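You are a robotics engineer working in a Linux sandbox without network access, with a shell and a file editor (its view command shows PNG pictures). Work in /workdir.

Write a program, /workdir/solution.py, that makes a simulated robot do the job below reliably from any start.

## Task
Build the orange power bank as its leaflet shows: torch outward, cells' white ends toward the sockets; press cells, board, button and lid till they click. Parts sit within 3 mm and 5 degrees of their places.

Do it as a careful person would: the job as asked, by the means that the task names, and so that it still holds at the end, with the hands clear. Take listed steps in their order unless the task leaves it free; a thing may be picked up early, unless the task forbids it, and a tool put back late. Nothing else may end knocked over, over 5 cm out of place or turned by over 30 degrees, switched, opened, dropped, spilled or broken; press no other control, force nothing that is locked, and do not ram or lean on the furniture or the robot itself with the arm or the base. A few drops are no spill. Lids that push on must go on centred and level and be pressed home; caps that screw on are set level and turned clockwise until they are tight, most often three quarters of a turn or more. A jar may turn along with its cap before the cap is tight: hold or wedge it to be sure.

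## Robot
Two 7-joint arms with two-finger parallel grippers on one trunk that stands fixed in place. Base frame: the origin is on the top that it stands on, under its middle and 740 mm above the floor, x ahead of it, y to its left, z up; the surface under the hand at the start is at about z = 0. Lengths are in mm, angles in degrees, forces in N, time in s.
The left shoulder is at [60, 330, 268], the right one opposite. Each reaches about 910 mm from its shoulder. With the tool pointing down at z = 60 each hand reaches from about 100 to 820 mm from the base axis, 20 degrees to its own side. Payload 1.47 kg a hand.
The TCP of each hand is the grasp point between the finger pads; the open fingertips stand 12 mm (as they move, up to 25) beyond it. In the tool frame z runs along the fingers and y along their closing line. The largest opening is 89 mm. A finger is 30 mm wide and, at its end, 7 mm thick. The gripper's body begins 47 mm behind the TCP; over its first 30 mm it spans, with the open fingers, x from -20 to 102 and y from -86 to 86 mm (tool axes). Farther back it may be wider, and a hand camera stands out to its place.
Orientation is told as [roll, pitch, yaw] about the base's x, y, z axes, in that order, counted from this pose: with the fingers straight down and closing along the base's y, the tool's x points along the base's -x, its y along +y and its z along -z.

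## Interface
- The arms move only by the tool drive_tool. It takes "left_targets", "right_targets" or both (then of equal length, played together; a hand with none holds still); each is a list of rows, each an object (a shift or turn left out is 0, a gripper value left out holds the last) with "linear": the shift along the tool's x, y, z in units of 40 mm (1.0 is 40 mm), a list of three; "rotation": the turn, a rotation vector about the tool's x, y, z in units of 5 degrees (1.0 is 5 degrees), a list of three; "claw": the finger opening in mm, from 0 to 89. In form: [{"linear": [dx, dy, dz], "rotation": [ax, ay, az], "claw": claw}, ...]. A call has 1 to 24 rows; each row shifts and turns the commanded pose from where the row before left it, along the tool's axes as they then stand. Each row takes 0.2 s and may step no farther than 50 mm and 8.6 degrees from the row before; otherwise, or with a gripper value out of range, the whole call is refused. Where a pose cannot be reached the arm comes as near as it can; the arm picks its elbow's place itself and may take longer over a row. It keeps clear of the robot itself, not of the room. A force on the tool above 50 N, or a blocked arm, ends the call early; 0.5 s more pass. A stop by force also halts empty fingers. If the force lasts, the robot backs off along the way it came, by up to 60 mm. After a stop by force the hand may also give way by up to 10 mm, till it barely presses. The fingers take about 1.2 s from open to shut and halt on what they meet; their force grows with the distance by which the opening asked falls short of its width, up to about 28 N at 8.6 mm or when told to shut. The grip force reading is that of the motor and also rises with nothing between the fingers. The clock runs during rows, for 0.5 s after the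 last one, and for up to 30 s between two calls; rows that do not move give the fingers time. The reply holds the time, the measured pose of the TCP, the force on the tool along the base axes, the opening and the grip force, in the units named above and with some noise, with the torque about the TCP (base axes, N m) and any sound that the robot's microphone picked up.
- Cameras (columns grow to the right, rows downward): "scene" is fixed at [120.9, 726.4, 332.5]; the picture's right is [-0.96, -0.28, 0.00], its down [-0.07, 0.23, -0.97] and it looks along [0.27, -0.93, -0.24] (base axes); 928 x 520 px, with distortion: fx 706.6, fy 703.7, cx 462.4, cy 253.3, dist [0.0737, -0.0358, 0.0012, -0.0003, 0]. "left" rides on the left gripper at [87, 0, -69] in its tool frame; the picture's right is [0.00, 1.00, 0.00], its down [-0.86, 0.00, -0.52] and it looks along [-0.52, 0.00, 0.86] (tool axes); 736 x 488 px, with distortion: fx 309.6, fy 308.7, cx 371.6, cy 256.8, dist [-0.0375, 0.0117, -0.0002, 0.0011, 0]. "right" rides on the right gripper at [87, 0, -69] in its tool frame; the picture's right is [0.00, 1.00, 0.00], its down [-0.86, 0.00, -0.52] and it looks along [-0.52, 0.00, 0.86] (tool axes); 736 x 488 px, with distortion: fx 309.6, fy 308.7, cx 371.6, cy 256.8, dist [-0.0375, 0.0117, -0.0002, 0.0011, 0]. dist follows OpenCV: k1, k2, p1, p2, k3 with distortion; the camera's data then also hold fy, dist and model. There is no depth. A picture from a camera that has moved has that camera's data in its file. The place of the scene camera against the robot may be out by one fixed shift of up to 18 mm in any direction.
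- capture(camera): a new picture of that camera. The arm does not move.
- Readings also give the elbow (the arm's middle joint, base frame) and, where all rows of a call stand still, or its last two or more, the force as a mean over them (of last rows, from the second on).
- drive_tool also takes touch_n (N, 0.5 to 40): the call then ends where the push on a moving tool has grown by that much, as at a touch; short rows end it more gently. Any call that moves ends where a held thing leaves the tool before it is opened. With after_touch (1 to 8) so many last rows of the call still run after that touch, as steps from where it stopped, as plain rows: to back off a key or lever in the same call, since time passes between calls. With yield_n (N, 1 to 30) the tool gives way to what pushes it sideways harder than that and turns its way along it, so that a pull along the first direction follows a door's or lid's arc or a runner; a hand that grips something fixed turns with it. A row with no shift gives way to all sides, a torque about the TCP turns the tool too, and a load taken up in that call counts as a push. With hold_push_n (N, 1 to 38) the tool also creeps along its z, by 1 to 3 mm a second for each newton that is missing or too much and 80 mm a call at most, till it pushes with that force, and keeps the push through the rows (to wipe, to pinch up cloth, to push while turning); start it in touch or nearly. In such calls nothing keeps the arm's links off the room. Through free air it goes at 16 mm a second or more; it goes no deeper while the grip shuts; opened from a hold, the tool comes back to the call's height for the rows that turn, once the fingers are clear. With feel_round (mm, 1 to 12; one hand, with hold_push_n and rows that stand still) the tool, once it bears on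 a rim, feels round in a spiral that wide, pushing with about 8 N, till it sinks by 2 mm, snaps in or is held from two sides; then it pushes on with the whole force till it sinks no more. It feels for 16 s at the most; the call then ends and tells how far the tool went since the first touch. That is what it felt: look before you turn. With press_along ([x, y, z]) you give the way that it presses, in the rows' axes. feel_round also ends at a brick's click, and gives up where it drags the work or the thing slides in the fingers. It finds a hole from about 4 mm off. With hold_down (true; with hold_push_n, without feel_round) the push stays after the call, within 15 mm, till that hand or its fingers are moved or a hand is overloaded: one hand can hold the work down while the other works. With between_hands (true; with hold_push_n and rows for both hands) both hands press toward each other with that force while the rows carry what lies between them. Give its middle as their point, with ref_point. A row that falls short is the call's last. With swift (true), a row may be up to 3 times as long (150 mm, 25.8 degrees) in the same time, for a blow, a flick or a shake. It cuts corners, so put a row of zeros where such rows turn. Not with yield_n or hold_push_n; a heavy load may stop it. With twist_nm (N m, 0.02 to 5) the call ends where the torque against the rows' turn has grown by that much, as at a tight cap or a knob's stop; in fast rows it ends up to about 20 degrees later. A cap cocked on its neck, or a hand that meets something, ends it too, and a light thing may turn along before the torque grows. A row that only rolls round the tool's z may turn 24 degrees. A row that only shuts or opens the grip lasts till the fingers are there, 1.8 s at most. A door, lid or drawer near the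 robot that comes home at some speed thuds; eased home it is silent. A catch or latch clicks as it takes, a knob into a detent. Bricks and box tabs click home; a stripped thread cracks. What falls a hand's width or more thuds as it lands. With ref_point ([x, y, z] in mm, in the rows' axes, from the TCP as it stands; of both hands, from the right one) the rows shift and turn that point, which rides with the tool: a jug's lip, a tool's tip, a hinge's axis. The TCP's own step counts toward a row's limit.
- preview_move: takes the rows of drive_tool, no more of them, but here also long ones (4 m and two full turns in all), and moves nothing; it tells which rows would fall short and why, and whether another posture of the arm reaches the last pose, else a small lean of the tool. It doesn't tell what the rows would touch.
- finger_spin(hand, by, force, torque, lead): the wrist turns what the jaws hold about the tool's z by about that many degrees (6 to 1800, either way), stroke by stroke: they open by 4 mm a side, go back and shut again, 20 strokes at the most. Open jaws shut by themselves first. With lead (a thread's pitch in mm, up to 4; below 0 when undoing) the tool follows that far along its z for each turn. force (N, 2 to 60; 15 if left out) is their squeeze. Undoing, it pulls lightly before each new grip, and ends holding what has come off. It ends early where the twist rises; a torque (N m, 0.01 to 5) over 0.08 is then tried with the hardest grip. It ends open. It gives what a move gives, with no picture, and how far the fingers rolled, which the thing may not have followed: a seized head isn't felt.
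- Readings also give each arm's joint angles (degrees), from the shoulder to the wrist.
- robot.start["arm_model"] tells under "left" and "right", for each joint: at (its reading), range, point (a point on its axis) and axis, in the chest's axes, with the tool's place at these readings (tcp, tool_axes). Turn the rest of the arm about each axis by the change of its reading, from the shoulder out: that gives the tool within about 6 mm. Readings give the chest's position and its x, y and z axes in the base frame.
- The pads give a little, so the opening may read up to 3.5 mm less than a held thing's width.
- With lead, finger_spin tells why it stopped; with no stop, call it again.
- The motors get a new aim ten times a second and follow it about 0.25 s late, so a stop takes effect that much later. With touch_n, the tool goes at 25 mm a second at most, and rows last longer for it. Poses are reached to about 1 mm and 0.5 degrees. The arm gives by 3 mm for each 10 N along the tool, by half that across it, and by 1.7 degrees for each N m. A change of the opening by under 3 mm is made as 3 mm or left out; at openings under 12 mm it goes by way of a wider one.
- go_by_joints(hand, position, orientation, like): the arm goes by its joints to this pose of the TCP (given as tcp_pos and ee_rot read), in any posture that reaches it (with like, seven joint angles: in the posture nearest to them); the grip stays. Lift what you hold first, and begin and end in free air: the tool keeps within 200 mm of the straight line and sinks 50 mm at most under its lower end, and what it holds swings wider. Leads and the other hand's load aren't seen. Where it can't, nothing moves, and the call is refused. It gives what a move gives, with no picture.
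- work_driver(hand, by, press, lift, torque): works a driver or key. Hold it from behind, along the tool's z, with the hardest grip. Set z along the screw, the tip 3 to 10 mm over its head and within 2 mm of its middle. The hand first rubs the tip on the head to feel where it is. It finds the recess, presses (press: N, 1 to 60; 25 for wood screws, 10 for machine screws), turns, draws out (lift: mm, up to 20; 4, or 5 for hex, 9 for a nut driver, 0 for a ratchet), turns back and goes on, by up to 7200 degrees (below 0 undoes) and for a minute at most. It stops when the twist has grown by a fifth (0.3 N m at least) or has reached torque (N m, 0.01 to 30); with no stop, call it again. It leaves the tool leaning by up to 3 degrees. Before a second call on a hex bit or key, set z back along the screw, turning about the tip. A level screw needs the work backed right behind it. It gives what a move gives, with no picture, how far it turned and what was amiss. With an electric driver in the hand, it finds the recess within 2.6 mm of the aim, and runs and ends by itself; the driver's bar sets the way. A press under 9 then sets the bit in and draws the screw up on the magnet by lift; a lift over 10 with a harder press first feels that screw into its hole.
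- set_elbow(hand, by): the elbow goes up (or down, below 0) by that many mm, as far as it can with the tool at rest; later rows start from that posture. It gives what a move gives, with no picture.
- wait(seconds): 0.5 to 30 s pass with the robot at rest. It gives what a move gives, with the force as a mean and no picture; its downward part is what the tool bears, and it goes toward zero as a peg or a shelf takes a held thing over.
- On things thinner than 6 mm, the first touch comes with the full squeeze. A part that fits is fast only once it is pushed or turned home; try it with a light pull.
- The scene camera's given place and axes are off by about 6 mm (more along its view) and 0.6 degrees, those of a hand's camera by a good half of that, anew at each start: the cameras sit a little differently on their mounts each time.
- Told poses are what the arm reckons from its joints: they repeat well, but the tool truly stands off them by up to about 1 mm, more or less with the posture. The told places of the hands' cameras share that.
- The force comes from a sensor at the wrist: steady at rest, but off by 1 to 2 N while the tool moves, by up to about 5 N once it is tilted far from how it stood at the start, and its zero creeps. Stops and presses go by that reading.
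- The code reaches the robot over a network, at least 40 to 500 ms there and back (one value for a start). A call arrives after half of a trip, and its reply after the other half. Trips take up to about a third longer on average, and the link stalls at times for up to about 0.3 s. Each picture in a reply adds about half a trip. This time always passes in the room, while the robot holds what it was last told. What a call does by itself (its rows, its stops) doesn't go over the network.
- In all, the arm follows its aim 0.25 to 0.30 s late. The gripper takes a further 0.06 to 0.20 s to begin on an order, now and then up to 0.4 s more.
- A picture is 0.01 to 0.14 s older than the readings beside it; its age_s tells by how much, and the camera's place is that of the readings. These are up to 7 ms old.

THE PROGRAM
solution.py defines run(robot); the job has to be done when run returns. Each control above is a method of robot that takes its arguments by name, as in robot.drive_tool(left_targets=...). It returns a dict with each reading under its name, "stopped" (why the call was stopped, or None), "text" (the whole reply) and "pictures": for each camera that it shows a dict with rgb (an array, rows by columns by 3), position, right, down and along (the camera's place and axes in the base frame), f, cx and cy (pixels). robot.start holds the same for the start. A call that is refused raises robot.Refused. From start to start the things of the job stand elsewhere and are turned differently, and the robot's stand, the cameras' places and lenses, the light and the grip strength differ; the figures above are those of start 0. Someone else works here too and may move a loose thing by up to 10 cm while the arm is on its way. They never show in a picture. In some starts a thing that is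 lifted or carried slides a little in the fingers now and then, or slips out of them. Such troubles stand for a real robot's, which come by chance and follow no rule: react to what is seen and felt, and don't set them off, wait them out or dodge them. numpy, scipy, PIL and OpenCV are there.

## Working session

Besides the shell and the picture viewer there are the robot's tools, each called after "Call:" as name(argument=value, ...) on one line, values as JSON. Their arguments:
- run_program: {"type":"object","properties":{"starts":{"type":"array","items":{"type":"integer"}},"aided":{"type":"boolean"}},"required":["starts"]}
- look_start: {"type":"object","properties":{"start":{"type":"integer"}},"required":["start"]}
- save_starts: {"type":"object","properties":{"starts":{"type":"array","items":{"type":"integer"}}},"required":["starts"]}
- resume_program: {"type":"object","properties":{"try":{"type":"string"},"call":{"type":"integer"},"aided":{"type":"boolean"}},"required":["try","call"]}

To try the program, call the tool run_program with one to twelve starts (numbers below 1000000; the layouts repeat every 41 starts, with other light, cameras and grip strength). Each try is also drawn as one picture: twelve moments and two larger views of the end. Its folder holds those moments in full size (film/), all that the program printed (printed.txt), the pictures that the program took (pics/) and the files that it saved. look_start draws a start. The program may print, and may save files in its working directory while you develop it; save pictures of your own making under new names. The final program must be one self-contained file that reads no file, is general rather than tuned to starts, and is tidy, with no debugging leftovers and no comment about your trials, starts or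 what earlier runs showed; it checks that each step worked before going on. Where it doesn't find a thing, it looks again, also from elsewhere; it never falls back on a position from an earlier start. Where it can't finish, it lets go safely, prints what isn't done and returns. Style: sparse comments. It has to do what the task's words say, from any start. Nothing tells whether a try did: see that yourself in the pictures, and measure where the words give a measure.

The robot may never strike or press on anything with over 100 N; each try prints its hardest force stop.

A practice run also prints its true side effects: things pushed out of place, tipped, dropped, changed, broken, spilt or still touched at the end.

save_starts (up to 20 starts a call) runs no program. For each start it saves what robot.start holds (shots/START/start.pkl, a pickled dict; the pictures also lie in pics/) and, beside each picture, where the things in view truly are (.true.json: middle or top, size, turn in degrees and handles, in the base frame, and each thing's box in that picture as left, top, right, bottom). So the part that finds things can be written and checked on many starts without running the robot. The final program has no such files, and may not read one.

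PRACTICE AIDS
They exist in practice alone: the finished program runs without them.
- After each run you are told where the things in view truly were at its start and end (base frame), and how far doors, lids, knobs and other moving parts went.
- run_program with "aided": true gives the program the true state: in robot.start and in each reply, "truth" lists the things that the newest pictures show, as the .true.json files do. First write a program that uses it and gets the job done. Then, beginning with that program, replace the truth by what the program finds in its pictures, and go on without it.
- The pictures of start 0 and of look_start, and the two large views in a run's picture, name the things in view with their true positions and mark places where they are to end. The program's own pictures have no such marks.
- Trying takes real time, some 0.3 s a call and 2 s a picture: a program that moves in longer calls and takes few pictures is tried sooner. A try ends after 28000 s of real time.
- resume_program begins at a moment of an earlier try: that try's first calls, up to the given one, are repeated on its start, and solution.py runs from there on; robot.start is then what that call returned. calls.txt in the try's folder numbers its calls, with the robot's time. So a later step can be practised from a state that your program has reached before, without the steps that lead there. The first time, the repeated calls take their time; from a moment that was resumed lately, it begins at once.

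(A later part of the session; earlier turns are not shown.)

View /tmp/b.png

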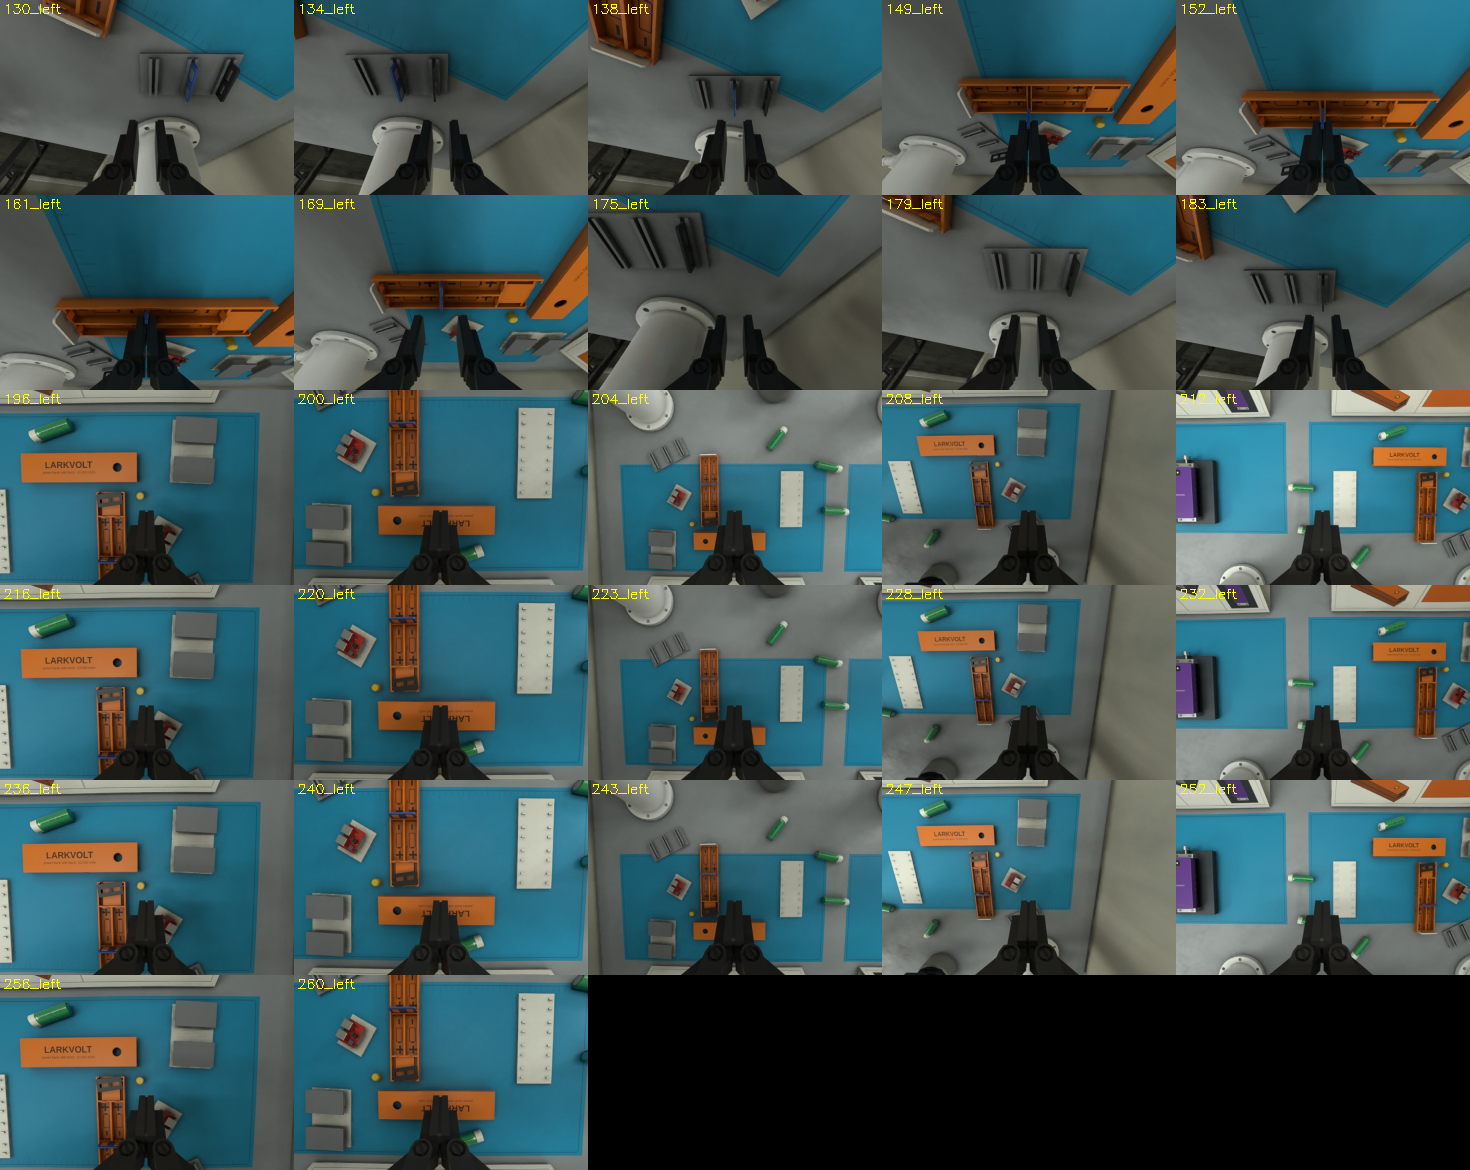

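View /tmp/a.png

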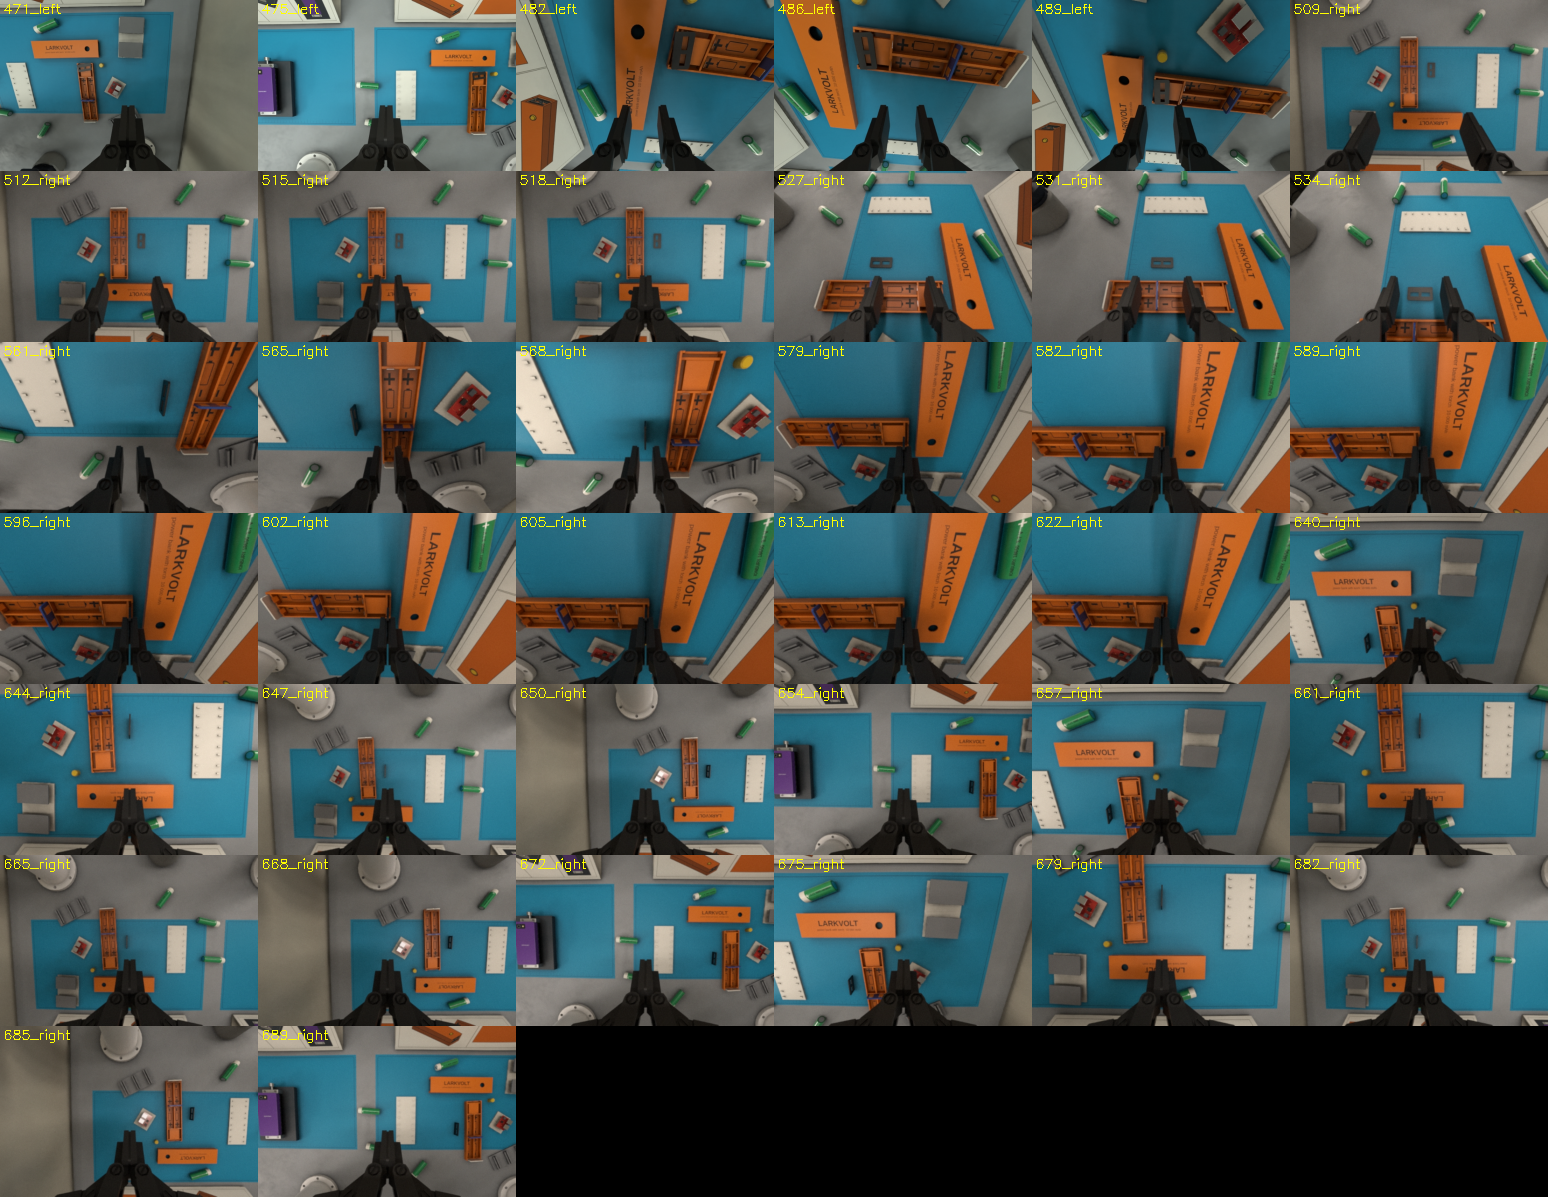

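```bash
cd /workdir && python3 - <<'E'
import cv2,numpy as np
P='runs/083_start256/pics/%s.png'
def crop(n,x,y,w=260,h=200,s=2):
    im=cv2.imread(P%n)[y:y+h,x:x+w]; im=cv2.resize(im,None,fx=s,fy=s,interpolation=cv2.INTER_CUBIC); im=np.clip(255*(im/255.)**0.6,0,255).astype('u1'); cv2.putText(im,n,(3,15),0,.55,(0,255,255)); return im
ims=[crop('196_left',160,200),crop('200_left',160,130),crop('486_left',200,40),crop('531_right',240,170),crop('568_right',240,150),crop('579_right',240,200),crop('582_right',240,200),crop('589_right',240,200),crop('622_right',240,200)]
cv2.imwrite('/tmp/a.png',np.vstack([np.hstack(ims[i:i+3]) for i in (0,3,6)]))
E
sed -n '535,600p' runs/083_start256/calls.txt | tr '\n' ';'; cat runs/083_start256/pics/196_left.json; cat src/e_find.py
```

```text
535 1208.1 s drive_tool;536 1210.3 s drive_tool;537 1220.0 s drive_tool;538 1221.8 s drive_tool;539 1222.7 s drive_tool;540 1223.8 s wait;541 1223.8 s capture;542 1225.2 s drive_tool;543 1227.5 s drive_tool;544 1236.5 s drive_tool;545 1238.3 s drive_tool;546 1239.3 s drive_tool;547 1240.4 s wait;548 1240.4 s capture;549 1241.8 s drive_tool;550 1245.1 s drive_tool;551 1246.7 s drive_tool;552 1248.2 s drive_tool;553 1249.2 s wait;554 1249.3 s capture;555 1250.9 s drive_tool;556 1252.0 s wait;557 1252.0 s capture;558 1253.4 s drive_tool;559 1255.6 s drive_tool;560 1265.8 s drive_tool;561 1267.6 s drive_tool;562 1268.4 s drive_tool;563 1269.5 s wait;564 1269.6 s capture;565 1271.2 s drive_tool;566 1272.2 s drive_tool;567 1273.4 s drive_tool;568 1275.6 s drive_tool;569 1292.9 s drive_tool;570 1294.1 s drive_tool;571 1294.9 s drive_tool;572 1296.0 s wait;573 1296.1 s capture;574 1297.4 s drive_tool;575 1314.6 s drive_tool;576 1315.6 s drive_tool;577 1317.3 s drive_tool;578 1320.2 s go_by_joints;579 1320.3 s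 preview_move;580 1321.3 s drive_tool;581 1322.8 s drive_tool;582 1325.6 s drive_tool;583 1342.8 s drive_tool;584 1344.6 s drive_tool;585 1346.1 s drive_tool;586 1347.1 s drive_tool;587 1348.7 s go_by_joints;588 1350.3 s drive_tool;589 1351.4 s wait;590 1351.4 s capture;591 1354.1 s go_by_joints;592 1356.5 s go_by_joints;593 1357.6 s wait;594 1357.7 s capture;595 1359.4 s go_by_joints;596 1360.5 s wait;597 1360.5 s capture;598 1367.6 s go_by_joints;599 1368.7 s wait;600 1368.8 s capture;{"position": [383.2, -230.9, 219.7], "right": [0.001, -1.0, 0.0036], "down": [-0.9986, -0.0009, 0.0542], "along": [-0.0542, -0.0037, -0.9986], "f": 309.6, "cx": 371.6, "cy": 256.8, "fy": 308.7, "dist": [-0.0375, 0.0117, -0.0002, 0.0011, 0], "model": "radial", "age_s": 0.085}

# ---------------------------------------------------------------- finding

def level_grid(z, x, y, step):
    return np.stack(np.meshgrid(np.arange(*x, step), np.arange(*y, step), [z], indexing="ij"), -1)[:, :, 0]


def beneath(thing, points, margin):
    """Whether points lie straight over or under a thing, grown by the margin."""
    points = apply(inv(thing.pose), np.asarray(points) * [1, 1, 0] - 20 * UP)
    return thing.shape.hides(1e5 * thing.pose[2, :3], points, margin)


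def contrast(a, b, paint):
    return ramp(norm(a - b) / (np.minimum(a, b).mean(-1) + 40), *((0.05, 0.14) if paint == "foam" else (0.12, 0.3)))


def on_plane(shot, z, x, y, step):
    """Points of a level grid and the colours seen there."""
    points = level_grid(z, x, y, step)
    seen = shot.shows(points.reshape(-1, 3)).reshape(points.shape[:2])
    return points, shot.colours(shot.pixels(points)) * seen[..., None]


def evenly_lit(shot):
    """A copy of the picture, scaled by how bright the mat shows in it."""
    shot, colours = copy.copy(shot), shot.rgb[::4, ::4]
    mat = colours[likeness(colours, "mat") > 0.8]
    if len(mat) > 300:
        shot.rgb = shot.rgb * np.float32(90 / np.median(mat.mean(1)))
    return shot


def mat_corner(shots):
    """The far right corner of the work mat."""
    mat = 0
    for shot in shots:
        points, colours = on_plane(shot, 0, (100, 640), (-1000, 100), 3)
        mat = np.maximum(mat, likeness(colours, "mat"))
    labels, _ = ndimage.label(ndimage.binary_opening(mat > 0.5, iterations=2))
    found = points[(labels > 0) & (np.bincount(labels.ravel())[labels] > 600)]
    if not len(found):
        raise Missing("the work mat is not to be seen")
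    return np.percentile(found[:, 0], 99.5), np.percentile(found[:, 1], 0.3)


PATCHES = {
    "shell": [("orange", (-84, 84, 12), (-17, 17, 3), 7)],
    "lid": [("orange", (-84, 40, 8), (-17, 17, 3), 15), ("black", (60.5, 65.5, 2), (-2.5, 2.5, 2), 15)],
    "torch plate": [("chalk", (0, 0, 1), (-16, 16, 4), z) for z in (14, 18)],
    "contact plate": [("blue", (0, 0, 1), (-16, 16, 4), z) for z in (14, 18)],
    "socket plate": [("soot", (0, 0, 1), (-16, 16, 4), z) for z in (14, 18)],
    "cell": [("green", (-27, 16, 6), (-4, 4, 2), 3), ("white", (25, 29, 2), (-4, 4, 2), 3)],
    "board": [("red", (-13, -3, 2), (-16, -7, 2), 1.5), ("red", (-3, -3, 1), (-16, 16, 4), 1.5), ("grey", (4, 11, 2), (-9, 9, 2), 8)],
    "button": [("yellow", (-3, 3, 2), (-3, 3, 2), z) for z in (4, 11)],
    "pad": [("foam", (-26, 26, 4), (-14, 14, 3), 3)],
    "lying torch plate": [("chalk", (-7, 7, 3), (s * 9, s * 17, 2), 2.5) for s in SIDES] + [("yellow", (1.5, 4.5, 2), (-1.5, 1.5, 2), 2.5)],
    "prone torch plate": [("chalk", (-7, 7, 3), (-17, 17, 7), 2.5)],
    "lying contact plate": [("blue", (-8, -5, 2), (-17, 17, 5), 2.5), ("blue", (-1, 7, 3), (-3, 3, 2), 2.5)],
    "lying socket plate": [("soot", (x, x, 1), (-17, 17, 5), 2.5) for x in (-8, -5, 7.5)],
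    "prone board": [("red", (-11, 13, 5), (-16, 16, 5), 8.2)],
    "lying button": [("yellow", (-4, 4, 3), (-3, 3, 2), 8)],
    "cell rest": [("white", (-22, 22, 3), (-65, 65, 5), 4)],
    "pad rest": [("grey", (-28, 28, 4), (-45, 45, 6), 8)],
}


class Pattern:
    """What a thing, with others on it, shows from above: painted spots, and spots astride its outline."""

    def __init__(self, things):
        self.spots, self.paints = np.zeros((0, 3)), np.zeros(0, str)
        for thing in things:
            bare = ~beneath(thing, self.spots, 1.0)
            rows = [(paint, (x, y, z)) for paint, xs, ys, z in PATCHES[thing.kind] for x in np.linspace(*xs) for y in np.linspace(*ys)]
            self.spots = np.vstack([self.spots[bare], apply(thing.pose, [p for _, p in rows])])
            self.paints = np.r_[self.paints[bare], [paint for paint, _ in rows]]
        counts = np.array([np.sum(self.paints == paint) for paint in self.paints])
        self.weights = counts ** -0.6 / np.sum(counts ** -0.6)
        self.paint = PATCHES[things[0].kind][0][0]
        corners = apply(things[0].pose, things[0].shape.corners)
        low, high = corners.min(0), corners.max(0)
        self.half, middle = (high - low)[:2] / 2, (high + low)[:2] / 2
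        ways = [(u, s) for s in SIDES for u in (-0.7, -0.25, 0.25, 0.7)]
        ways = np.array(ways + [way[::-1] for way in ways])
        outward = np.where(np.abs(ways) == 1, ways, 0)
        edge = middle + ways * self.half
        self.top = np.median(self.spots[self.paints == self.paint, 2])
        self.hub_paint = self.paints[np.argmin(norm(self.spots[:, :2] - middle))]
        self.hub_top = np.median(self.spots[self.paints == self.hub_paint, 2])
        self.rim = np.vstack([np.c_[edge + outward * out, np.full(len(edge), z)]
                              for out, z in ((-np.minimum(3, self.half), self.top), (4, high[2]), (4, low[2]))])

    def painted(self, colours):
        """How well each spot's colour goes with its paint."""
        out = np.zeros(colours.shape[:-1])
        for paint in set(self.paints):
            out[..., self.paints == paint] = likeness(colours[..., self.paints == paint, :], paint)
        return out

    def match(self, shots, pose):
        points = apply(pose, self.spots)
        weights = np.array([self.weights * shot.shows(points) for shot in shots])
        painted = self.painted(np.array([shot.colours(shot.pixels(points)[None])[0] for shot in shots]))
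        return (weights * painted).sum() / (weights.sum() + 0.03)


def lens_glow(shots, pose):
    """How yellow the torch plate's outer face shows where its lens belongs."""
    spots = apply(pose, [(-1.6, y, z) for y in (-2, 2) for z in (12, 15)])
    colours = [shot.colours(shot.pixels(spots)[None])[0].mean(0) for shot in shots if apply(inv(pose), shot.camera[:3, 3])[0] < -20]
    return max([((r + g) / 2 - b) / (r + g + b + 30) for r, g, b in colours], default=0.05)


class Chart:
    """Pictures from well above the table, searched for the things of the job."""

    def __init__(self, shots, room):
        self.shots, self.room = [evenly_lit(shot) for shot in shots], room
        self.x, self.y = (30, room.front + 25), (room.mat_right - 70, room.mat_right + 700)
        self.open, self.grounds = [], []
        for shot in self.shots:
            self.open.append(ndimage.binary_erosion(on_plane(shot, 10, self.x, self.y, 5)[1].any(2), iterations=2, border_value=1))
            small = cv2.resize(np.minimum(shot.rgb, 255).astype(np.uint8), None, fx=0.25, fy=0.25, interpolation=cv2.INTER_AREA)
            self.grounds.append(cv2.resize(cv2.medianBlur(small, 41), tuple(shot.size.tolist())).astype(np.float32))

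    def views(self, points):
        """For each picture: the points' colours, the ground's colours there, and how much they count."""
        i, j = (np.clip(np.rint((points[..., k] - span[0]) / 5), 0, self.open[0].shape[k] - 1).astype(int) for k, span in enumerate((self.x, self.y)))
        for shot, clear, ground in zip(self.shots, self.open, self.grounds):
            uv = shot.pixels(points).astype(np.float32)
            yield shot.colours(uv), sample(ground, uv), clear[i, j] * (350 / norm(points - shot.camera[:3, 3])) ** 4

    def shade(self, pose):
        points = apply(pose, level_grid(0, (-18, 19), (-3, 4), 3))
        sums = np.sum([((colours.mean(-1) * weight).sum(), weight.sum()) for colours, _, weight in self.views(points)], 0)
        return sums[0] / (sums[1] + 1e-3)

    def gap(self):
        """The middle of the largest patch of the table that no picture shows well, if there is one."""
        points = level_grid(10, (70, self.room.front), self.room.mat_right + np.array([-20, 640]), 10)
        blank = sum(weight for _, _, weight in self.views(points)) < 0.25
        for thing in FIXTURES:
            blank &= norm(points[..., :2] - thing.pose[:2, 3]) > 110
        depth = ndimage.distance_transform_edt(blank)
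        return points[np.unravel_index(np.argmax(depth), depth.shape)][:2] if depth.max() > 2 else None

    def seeds(self, pattern, step):
        points = level_grid(pattern.hub_top, self.x, self.y, step)
        votes, total = 0, 1e-3
        for colours, ground, weight in self.views(points):
            votes = votes + weight * likeness(colours, pattern.hub_paint) * contrast(colours, ground, pattern.hub_paint)
            total = total + weight
        near = ndimage.binary_dilation(votes / total > 0.45, iterations=1 + int(0.5 * pattern.half.min() / step))
        return points[near]

    def scores(self, pattern, places):
        """How well a pattern goes with the pictures at each (x, y, yaw)."""
        n = len(pattern.spots)
        points = np.vstack([pattern.spots, pattern.rim]) @ np.swapaxes(turn_about(2, places[:, 2]), 1, 2) + (places * [1, 1, 0])[:, None]
        sums = np.zeros((4, len(places)))
        for colours, _, weight in self.views(points.astype(np.float32)):
            painted = pattern.painted(colours[:, :n])
            inner, *outer = np.split(colours[:, n:], 3, 1)
            edged = np.maximum(*(contrast(inner, o, pattern.paint) for o in outer)) * np.maximum(likeness(inner, pattern.paint), 0.5)
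            w, v = weight[:, :n] * pattern.weights, np.min(np.split(weight[:, n:], 3, 1), 0) / edged.shape[1]
            sums += [(w * painted).sum(1), w.sum(1), (v * edged).sum(1), v.sum(1)]
        return sums[0] / (sums[1] + 0.03) * sums[2] / (sums[3] + 0.03)

    def candidates(self, pattern, count, others, supports=None, near=None):
        """The best few poses for a pattern, apart from each other and from other things, with their scores."""
        def remoteness(places):
            return 0 if near is None else np.minimum(norm(places[:, :2] - near), 250) / 1200

        step = np.clip(pattern.half.min() / 3.5, 2, 6)
        turn = min(45, np.degrees(2 * step / pattern.half.max()))
        seeds = self.seeds(pattern, step)
        for thing in others:
            seeds = seeds[~beneath(thing, seeds, 0.5 * pattern.half.min() + 2)]
        if supports:
            seeds = seeds[np.any([beneath(thing, seeds, pattern.half.max()) for thing in supports], 0)]
        places = np.array([(x, y, yaw) for x, y, _ in seeds for yaw in np.arange(0, 360, turn)]).reshape(-1, 3)
        scores = np.concatenate([self.scores(pattern, places[i:i + 4000]) for i in range(0, len(places), 4000)] + [[]]) - remoteness(places)
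        nearby = np.array(list(itertools.product((0, -1, 1, -2, 2), repeat=3))) * [step, step, turn] / 4
        found = []
        while len(found) < count and len(scores) and scores.max() > 0.2:
            tries = places[np.argmax(scores)] + nearby
            finer = self.scores(pattern, tries) - remoteness(tries)
            x, y, yaw = tries[np.argmax(finer)]
            found.append((finer.max(), flat(x, y, 0, yaw)))
            inside = np.abs(apply(inv(found[-1][1]), places * [1, 1, 0])[:, :2])
            scores[(inside < pattern.half + max(0.7 * pattern.half.min(), 6)).all(1)] = 0
        return found

    def measure(self, kind, guess, cover=(), doubt=3):
        sigma = (doubt, doubt, 0.25 if kind == "cell" else 0.1, 0.02, 0.02, {"button": 0.02, "cell": 4}.get(kind, doubt))
        blinds = [Thing(thing.kind, guess @ thing.pose) for thing in cover]
        return fit([(shot.among(blinds), SHAPES[kind]) for shot in self.shots], guess, sigma)

    def find(self, kind, stance, others, count=1, cover=(), least=0.42):
        """Up to so many things of a kind that stand in this way; cover gives parts that stand on or by it."""
        pattern = Pattern([Thing(kind, stance)] + [Thing(thing.kind, stance @ thing.pose) for thing in cover])
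        found = []
        for score, place in self.candidates(pattern, count + 1, others) if count else ():
            guesses = [place @ stance @ turn for turn in [np.eye(4)] + MISTAKES.get(kind, [])]
            pose, share = max((self.measure(kind, guess, cover) for guess in guesses), key=lambda f: f[1])
            self.note("find", kind, score, share, pose)
            if min(score, share) > least:
                found.append((score + share, Thing(kind, pose)))
        return [thing for _, thing in sorted(found, key=lambda f: -f[0])[:count]]

    def confirm(self, kind, guess):
        """The thing, if it is about there."""
        pose, share = self.measure(kind, guess)
        score = self.scores(Pattern([Thing(kind, flat(0, 0, pose[2, 3]))]), np.array([[*pose[:2, 3], yaw_of(pose)]]))[0]
        self.note("confirm", kind, score, share, pose)
        return [Thing(kind, pose)] if score > 0.3 and share > 0.35 else []

    def follow(self, thing):
        """The pose of a rest that may have been pushed a little."""
        cover = RESTING_PADS if thing.kind == "pad rest" else ()
        fits = [self.measure(thing.kind, thing.pose, cover)]
        if fits[0][1] < 0.6:
            fits += [self.measure(thing.kind, thing.pose @ flat(x, y), cover, 6) for x, y in itertools.product((0, -14, 14, -28, 28), repeat=2)]
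        pose, share = max(fits, key=lambda f: f[1])
        self.note("confirm", thing.kind, fits[0][1], share, pose)
        return pose if share > 0.6 else thing.pose

    def settle(self, thing, others):
        """Fits a guessed thing to the pictures and tells how well it suits them."""
        views = [(shot, thing.shape) for shot in self.shots]
        for shift in (3, 1.5):
            thing.pose, share = fit(views, thing.pose, thing.play(shift, shift if thing.stray else 0.3, 1.3 * shift))
        pattern = Pattern([Thing(thing.kind, np.eye(4))])
        free = np.all([t.shape.distance(apply(inv(t.pose) @ thing.pose, pattern.spots)) > -0.5 for t in others], 0)
        return share * pattern.match(self.shots, thing.pose) * free.mean()

    def hunt(self, part, last, things, wrong, slots, least):
        """A part that may lie anyhow, also on other things, or be at one of these slots; wrong are (thing, doubt) for earlier finds."""
        def rated(thing, bonus=0.0):
            merit = self.settle(thing, things)
            doubt = sum(weight for t, weight in wrong if t.kind == thing.kind and norm((thing.pose - t.pose)[:2, 3]) < 8)
            doubt += 0.2 * (thing.pose[0, 3] > self.room.front) + norm((thing.pose - last)[:2, 3]) / 2500
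            known = any(t.part == part and norm((thing.pose - t.pose)[:3, 3] / [9, 9, 2]) < 1 for t in things)
            self.note("hunt", thing.kind, bonus, merit, thing.pose)
            return [(merit + bonus - doubt, merit, thing)] * int(merit > least and not known)

        guesses, alike = [], FIXTURES + [thing for thing in things if thing.part == part]
        for kind in [part] + [kind for kind in FALLEN if FALLEN[kind].part == part and kind in PATCHES]:
            stances = [(z, flat(0, 0, z + RESTING.get(kind, 0))) for z in ((0, 4, 12) if kind in SLOTS else (0, 6, 12, 20))]
            for z, stance in stances + [(0, ON_END)] * (kind in SLOTS):
                found = self.candidates(Pattern([Thing(kind, stance)]), 3, alike if z else FIXTURES + things, things if z > 4 else None, last[:2, 3])
                for score, place in found:
                    turned = kind in SLOTS and place[:2, 0] @ last[:2, 0] < 0
                    guesses.append((score, Thing(kind, place @ flat(0, 0, 0, 180 * turned) @ stance, kind not in SLOTS or z > 4)))
        found = [f for pose in slots for y in (-4, 4) for f in rated(Thing(part, pose @ flat(0, y), part not in SLOTS), 0.12)]
        found += [f for _, thing in sorted(guesses, key=lambda guess: -guess[0])[:12] for f in rated(thing)]
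        for _, merit, thing in sorted(found, key=lambda f: -f[0])[:1]:
            if merit < 0.7 and thing.kind not in SLOTS:
                found += [f for pose in leanings(thing) for f in rated(Thing(thing.kind, pose, True), -0.04)]
            for yaw in range(0, 180, 30) if part == "button" else ():
                found += rated(Thing("lying button", flat(*thing.grounded(thing.pose)[:3, 3], yaw), True))
        return [Thing(thing.kind, thing.grounded(thing.pose), True) for _, _, thing in sorted(found, key=lambda f: -f[0])[:1]]


def leanings(thing):
    """Poses in which a thing leans steeply, with its top about where it is now."""
    top = np.array([0, 0, thing.shape.corners[:, 2].max()])
    for axis, side in itertools.product((0,) if thing.kind == "lid" else (1,) if thing.part in ("cell", "button") else (0, 1), SIDES):
        pose = flat(*apply(thing.pose, top), yaw_of(thing.pose)) @ frame(rot=turn_about(axis, 28 * side)) @ frame(-top)
        yield raised(pose, max(0, -apply(pose, thing.shape.corners)[:, 2].min()))


def find_shell(chart, last, fitted):
    """The shell, or None. A fit at the place where it was last seen counts as a find like any other."""
    found = chart.find("shell", flat(0, 0), FIXTURES, cover=fitted, least=0.6 - 0.025 * len(fitted))
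    fits = [chart.measure("shell", thing.pose, fitted) for thing in found + ([last] if last else [])]
    pose, share = max(fits, key=lambda f: f[1], default=(None, 0))
    return Thing("shell", pose) if found or share > 0.75 else None


def find_as_laid_out(chart, shell, wanted, rests):
    """The loose parts among those wanted. Brings the rests, kept by their kind, up to date."""
    loose = chart.find("lid", flat(0, 0), FIXTURES + [shell], wanted["lid"], least=0.5)

    def taken(*kinds):
        return FIXTURES + [shell] + loose + [rests[kind] for kind in kinds if kind in rests]

    rests.update((thing.kind, thing) for thing in chart.find("cell rest", flat(0, 0), taken(), least=0.7))
    loose += chart.find("cell", flat(0, 0, CELL_RADIUS + 1), taken(), wanted["cell"])
    plates = [kind for kind in RACK if wanted[kind]]
    for kind in [kind for kind in ("contact plate", "socket plate") if kind in plates][:1]:
        beside = [Thing(k, inv(RACK[kind]) @ RACK[k]) for k in plates if k != kind]
        for plate in chart.find(kind, flat(0, 0, 4), taken(), cover=beside):
            turned = not beside and "plate rest" in rests and rests["plate rest"].pose[:2, 0] @ plate.pose[:2, 0] < 0
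            rests["plate rest"] = Thing("plate rest", plate.pose @ flat(0, 0, 0, 180 * turned) @ inv(RACK[kind]))
    for kind in plates if "plate rest" in rests else ():
        loose += chart.confirm(kind, rests["plate rest"].pose @ RACK[kind])
    for board in chart.find("board", flat(0, 0, 13), taken("plate rest"), wanted["board"]):
        rests["board rest"] = Thing("board rest", board.pose @ flat(-0.8, 0, -13))
        loose.append(board)
    loose += chart.find("button", flat(0, 0), taken("plate rest"), wanted["button"])
    for rest in chart.find("pad rest", flat(0, 0), taken("plate rest", "cell rest", "board rest"), min(wanted["pad"], 1), RESTING_PADS, 0.52):
        rests["pad rest"] = rest
        for pad in (rest.pose @ pad.pose for pad in RESTING_PADS):
            if chart.shade(raised(pad, 3)) < 0.89 * chart.shade(raised(rest.pose, 3)):
                loose.append(Thing("pad", chart.measure("pad", pad)[0]))
    return loose
```

View /tmp/a.png

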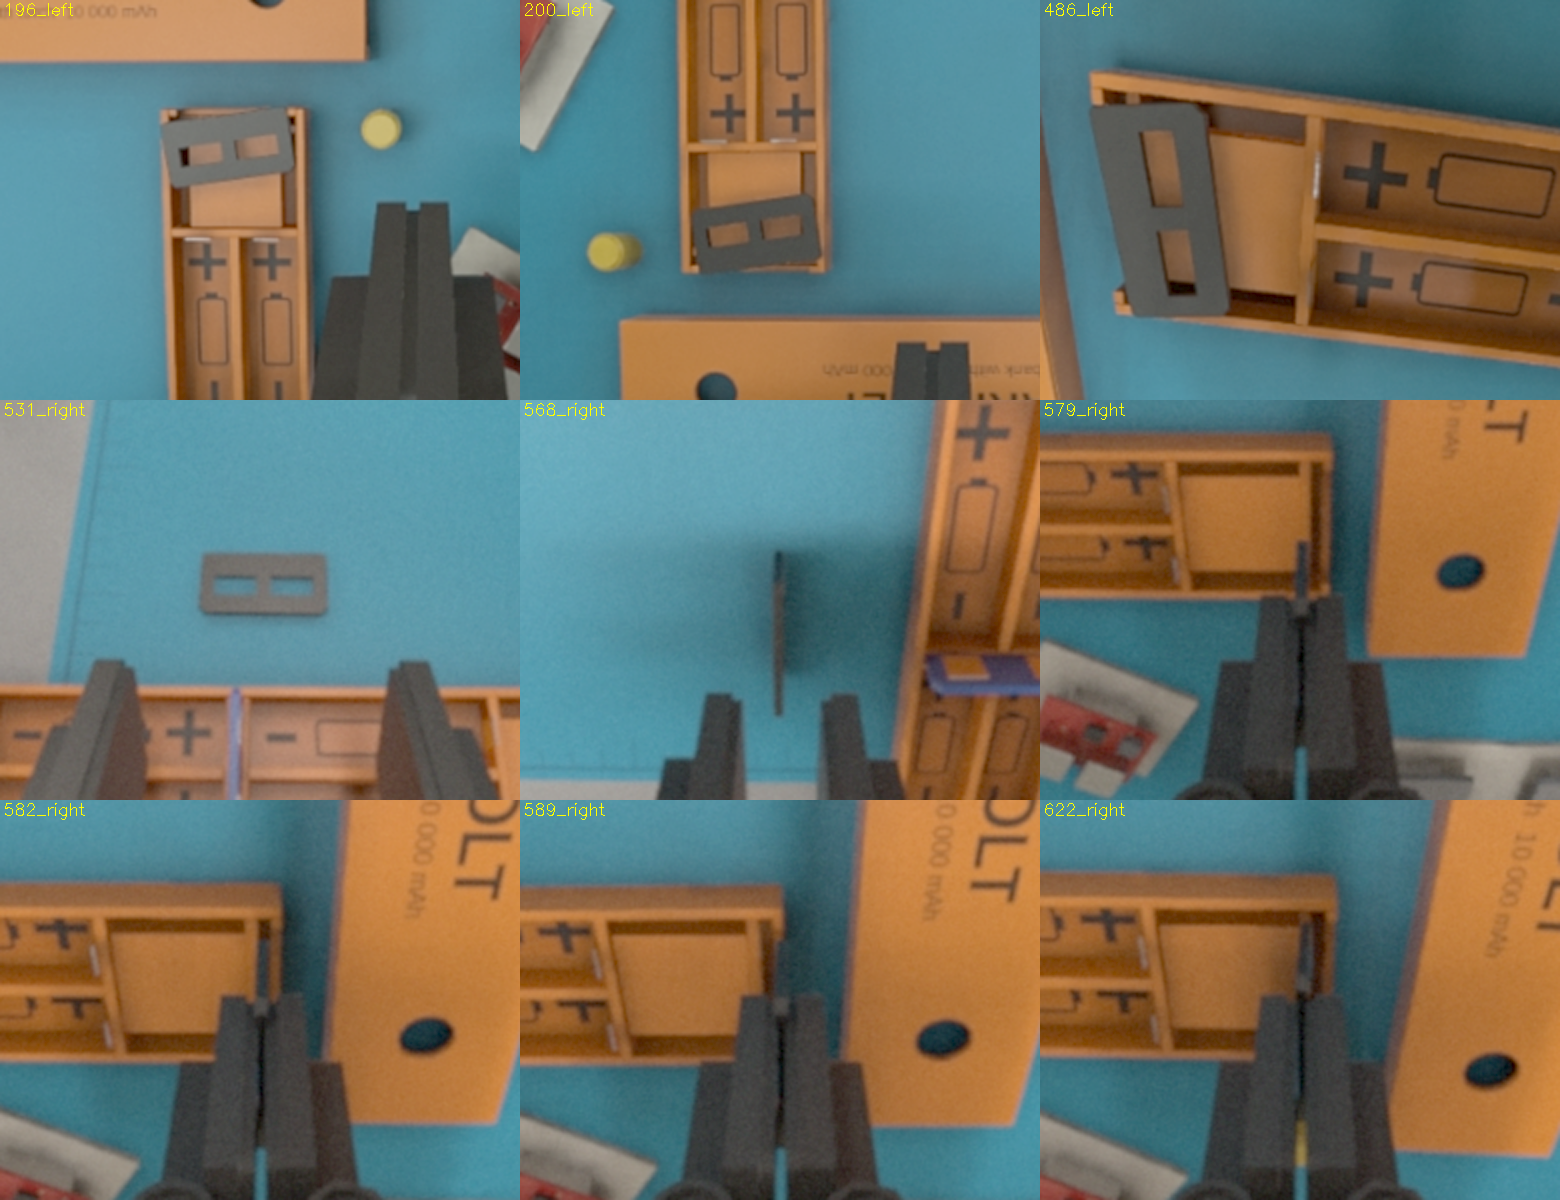

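```bash
cd /workdir && sed -n '/^class Shot/,/^def /p' src/c_see.py | cut -c1-190; grep -n "NOMINAL_MOUNT\b" src/*.py | head -4 | cut -c1-200; sed -n '/^MANNERS/,/^}/p' src/d_parts.py | cut -c1-240; grep -n "^Manner\|^SLOTS\|^RACK\|^FLOOR" src/d_parts.py | cut -c1-220; sed -n '/^SHAPES = /,/^}/p' src/d_parts.py | head -16 | cut -c1-240; ls dev
```

```text
class Shot:
    """A hand camera's picture, with the tool's pose and opening as it was taken."""

    def __init__(self, picture, tcp, opening, mount):
        self.rgb = np.asarray(picture["rgb"], np.float32)
        axes = Rotation.from_matrix(np.array([picture[k] for k in ("right", "down", "along")], float).T).as_matrix()
        self.tool = frame(tcp, axes @ NOMINAL_MOUNT[:3, :3].T)
        self.camera = self.tool @ mount
        self.opening = opening
        self.focal = np.array([picture["f"], picture.get("fy", picture["f"])], float)
        self.centre = np.array([picture["cx"], picture["cy"]], float)
        self.dist = np.array(picture.get("dist", np.zeros(5)), float)
        self.size = np.array(self.rgb.shape[1::-1])
        self.blinds = []

    def among(self, things, margin=0.25):
        shot = copy.copy(self)
        shot.blinds = self.blinds + [(thing.shape, thing.pose, margin) for thing in things]
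        return shot

    def pixels(self, points):
        c = (points - self.camera[:3, 3]) @ self.camera[:3, :3]
        x, y = np.moveaxis(np.clip(c[..., :2] / np.maximum(c[..., 2:], 1), -2.5, 2.5), -1, 0)
        k1, k2, p1, p2, k3 = self.dist
        r = np.minimum(x * x + y * y, 3)
        gain = 1 + r * (k1 + r * (k2 + r * k3))
        return np.stack([x * gain + 2 * p1 * x * y + p2 * (r + 2 * x * x),
                         y * gain + p1 * (r + 2 * y * y) + 2 * p2 * x * y], -1) * self.focal + self.centre

    def colours(self, uv):
        return sample(self.rgb, uv)

    def shows(self, points):
        uv = self.pixels(points)
        seen = ((uv > 4) & (uv < self.size - 5)).all(1)
        for shape, pose, margin in self.blinds:
            back = inv(pose)
            seen[seen] = ~shape.hides(apply(back, self.camera[:3, 3]), apply(back, points[seen]), margin)
        return seen


# ---------------------------------------------------------------- fitting

HUES = {"orange": (50, 17), "red": (27, 15), "yellow": (80, 16), "green": (168, 24), "blue": (258, 17), "mat": (220, 18)}

TONES = {"chalk": (75, 110, 900, 999), "foam": (45, 60, 100, 125), "soot": (-9, 0, 55, 75)}  # greys, where the mat shows 90


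def ramp(value, low, high):
src/c_see.py:89:NOMINAL_MOUNT = frame((86.8, 0, -68.8), turn_about(1, -31.15) @ turn_about(2, 90))
src/c_see.py:103:        self.tool = frame(tcp, axes @ NOMINAL_MOUNT[:3, :3].T)
src/f_job.py:74:        shot = Shot(picture, self.pose(hand)[:3, 3], self.width(hand), self.mount.get(hand, NOMINAL_MOUNT))
src/f_job.py:93:            shot.camera, shot.blinds = NOMINAL_MOUNT, []
MANNERS = {kind: Manner(RIM - FLOOR + 2, 5, 3, 3, ALONG_SLOT) for kind in SLOTS}
MANNERS.update(cell=Manner(RIM - FLOOR, 5.5, 2, 4, ALONG_BAY), board=Manner(3.5, 6.3, 2.2, 2.2, ROUND_ABOUT),
               button=Manner(2, 7, 2.5, 2.3, ROUND_ABOUT), pad=Manner(1, 4, np.inf, 2, ROUND_ABOUT),
               lid=Manner(14.5, 2.8, 0.8, 3, [(0, 0), (0, 0), (0, 0.6), (0, -0.6)]))
6:SLOTS = {"torch plate": -90.45, "contact plate": -16.82, "socket plate": 90.45}
238:RACK = {"torch plate": flat(-38, 0, 4), "contact plate": flat(0, 0, 4), "socket plate": flat(38, 0, 4)}
245:Manner = collections.namedtuple("Manner", "entry proud slide leeway nudges")
SHAPES = {
    "shell": shell_shape(), "lid": lid_shape(),
    "torch plate": plate_shape("white"), "contact plate": plate_shape("blue"), "socket plate": plate_shape("black"),
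    "cell": Shape([drum(CELL_RADIUS, (-32, 21.2), 0, "green"), drum(CELL_RADIUS + 0.1, (21.2, 32), 0, "white")], 1.5),
    "board": Shape([box((-15.5, 13.6), (-19.5, 19.5), (0, 1.55), "red"), box((-12.05, -4.95), (-3.5, 3.5), (1, 3.6), "ink"),
                    box((-12.9, -6.2), (9.15, 15.8), (1, 5.5), "ink")]
                   + [box((0.1, 15), (s * 2.46, s * 15.5), (1.5, 8.2), "ink") for s in SIDES], 1.0),
    "button": Shape([drum(6.1, (0, 13.5), 2, "yellow")], 1.5),
    "pad": Shape([box((-32, 32), (-19.5, 19.5), (0, 3), "grey")], 1.5),
    "cell rest": Shape([box((-30, 30), (-75, 75), (0, 4), "white")], 3.0, [box((s * 20, s * 27), (-69, 69), (0, 6.5)) for s in SIDES]),
    "plate rest": Shape([box((-52, 52), (-26, 26), (0, 4), "grey")]
                        + [box((x - 4, x + 4), (-23, 23), (0, 10), "grey") for x in (-38, 0, 38)], 3.0),
    "board rest": Shape([box((-24, 24), (-28, 28), (0, 3), "white"), box((-12, 12), (-15, 15), (0, 12.5), "white")], 3.0),
    "pad rest": Shape([box((-35, 35), (-52, 52), (0, 3), "white")]
                      + [box((-29, 29), (y - 14, y + 14), (0, 12.5), "white") for y in (-31, 31)], 3.0),
    "arm base": Shape([drum(65, (0, 14), 2, "white"), drum(54, (0, 300), 2, "white")], 50.0),
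b1.py
base.py
body0.py
bundle.py
cam0.py
clr.py
dbg.py
dev.py
drift.py
drop.py
e1.py
e10.py
e11.py
e12.py
e2.py
e3.py
e4.py
e5.py
e6.py
e7.py
e8.py
e9.py
ed.py
elb.py
embed.py
embeds.py
endcheck.py
f1.py
f2.py
f3.py
f4.py
f5.py
f6.py
f7.py
f8.py
final_071.py
fr.py
g1.py
g2.py
h1.py
h2.py
h3.py
h4.py
h5.py
hd.py
k1.py
k2.py
kin.py
kin0.py
l1.py
last.py
layouts.pkl
lb.py
lib.py
lift.py
loadst.py
mc.py
mounts.pkl
n.sh
n29.py
off.py
p1.py
p2.py
p3.py
p4.py
p5.py
p6.py
pb.py
pr.py
q1.py
reach.py
ref.py
ref2.py
ref3.py
s.py
sb.py
sheet.py
shellerr.py
shellfit.pkl
show.sh
slips.py
steep.py
sum.sh
sv.py
sv1.py
t1.py
t2.py
t3.py
t_b.py
t_flip.py
t_pad.py
t_re.py
t_sh.py
t_shove.py
t_way.py
tight.py
tilts.py
truth.py
unused.py
v.py
wall.py
x1.py
x2.py
x3.py
x4.py
x5.py
x6.py
xp.py
```

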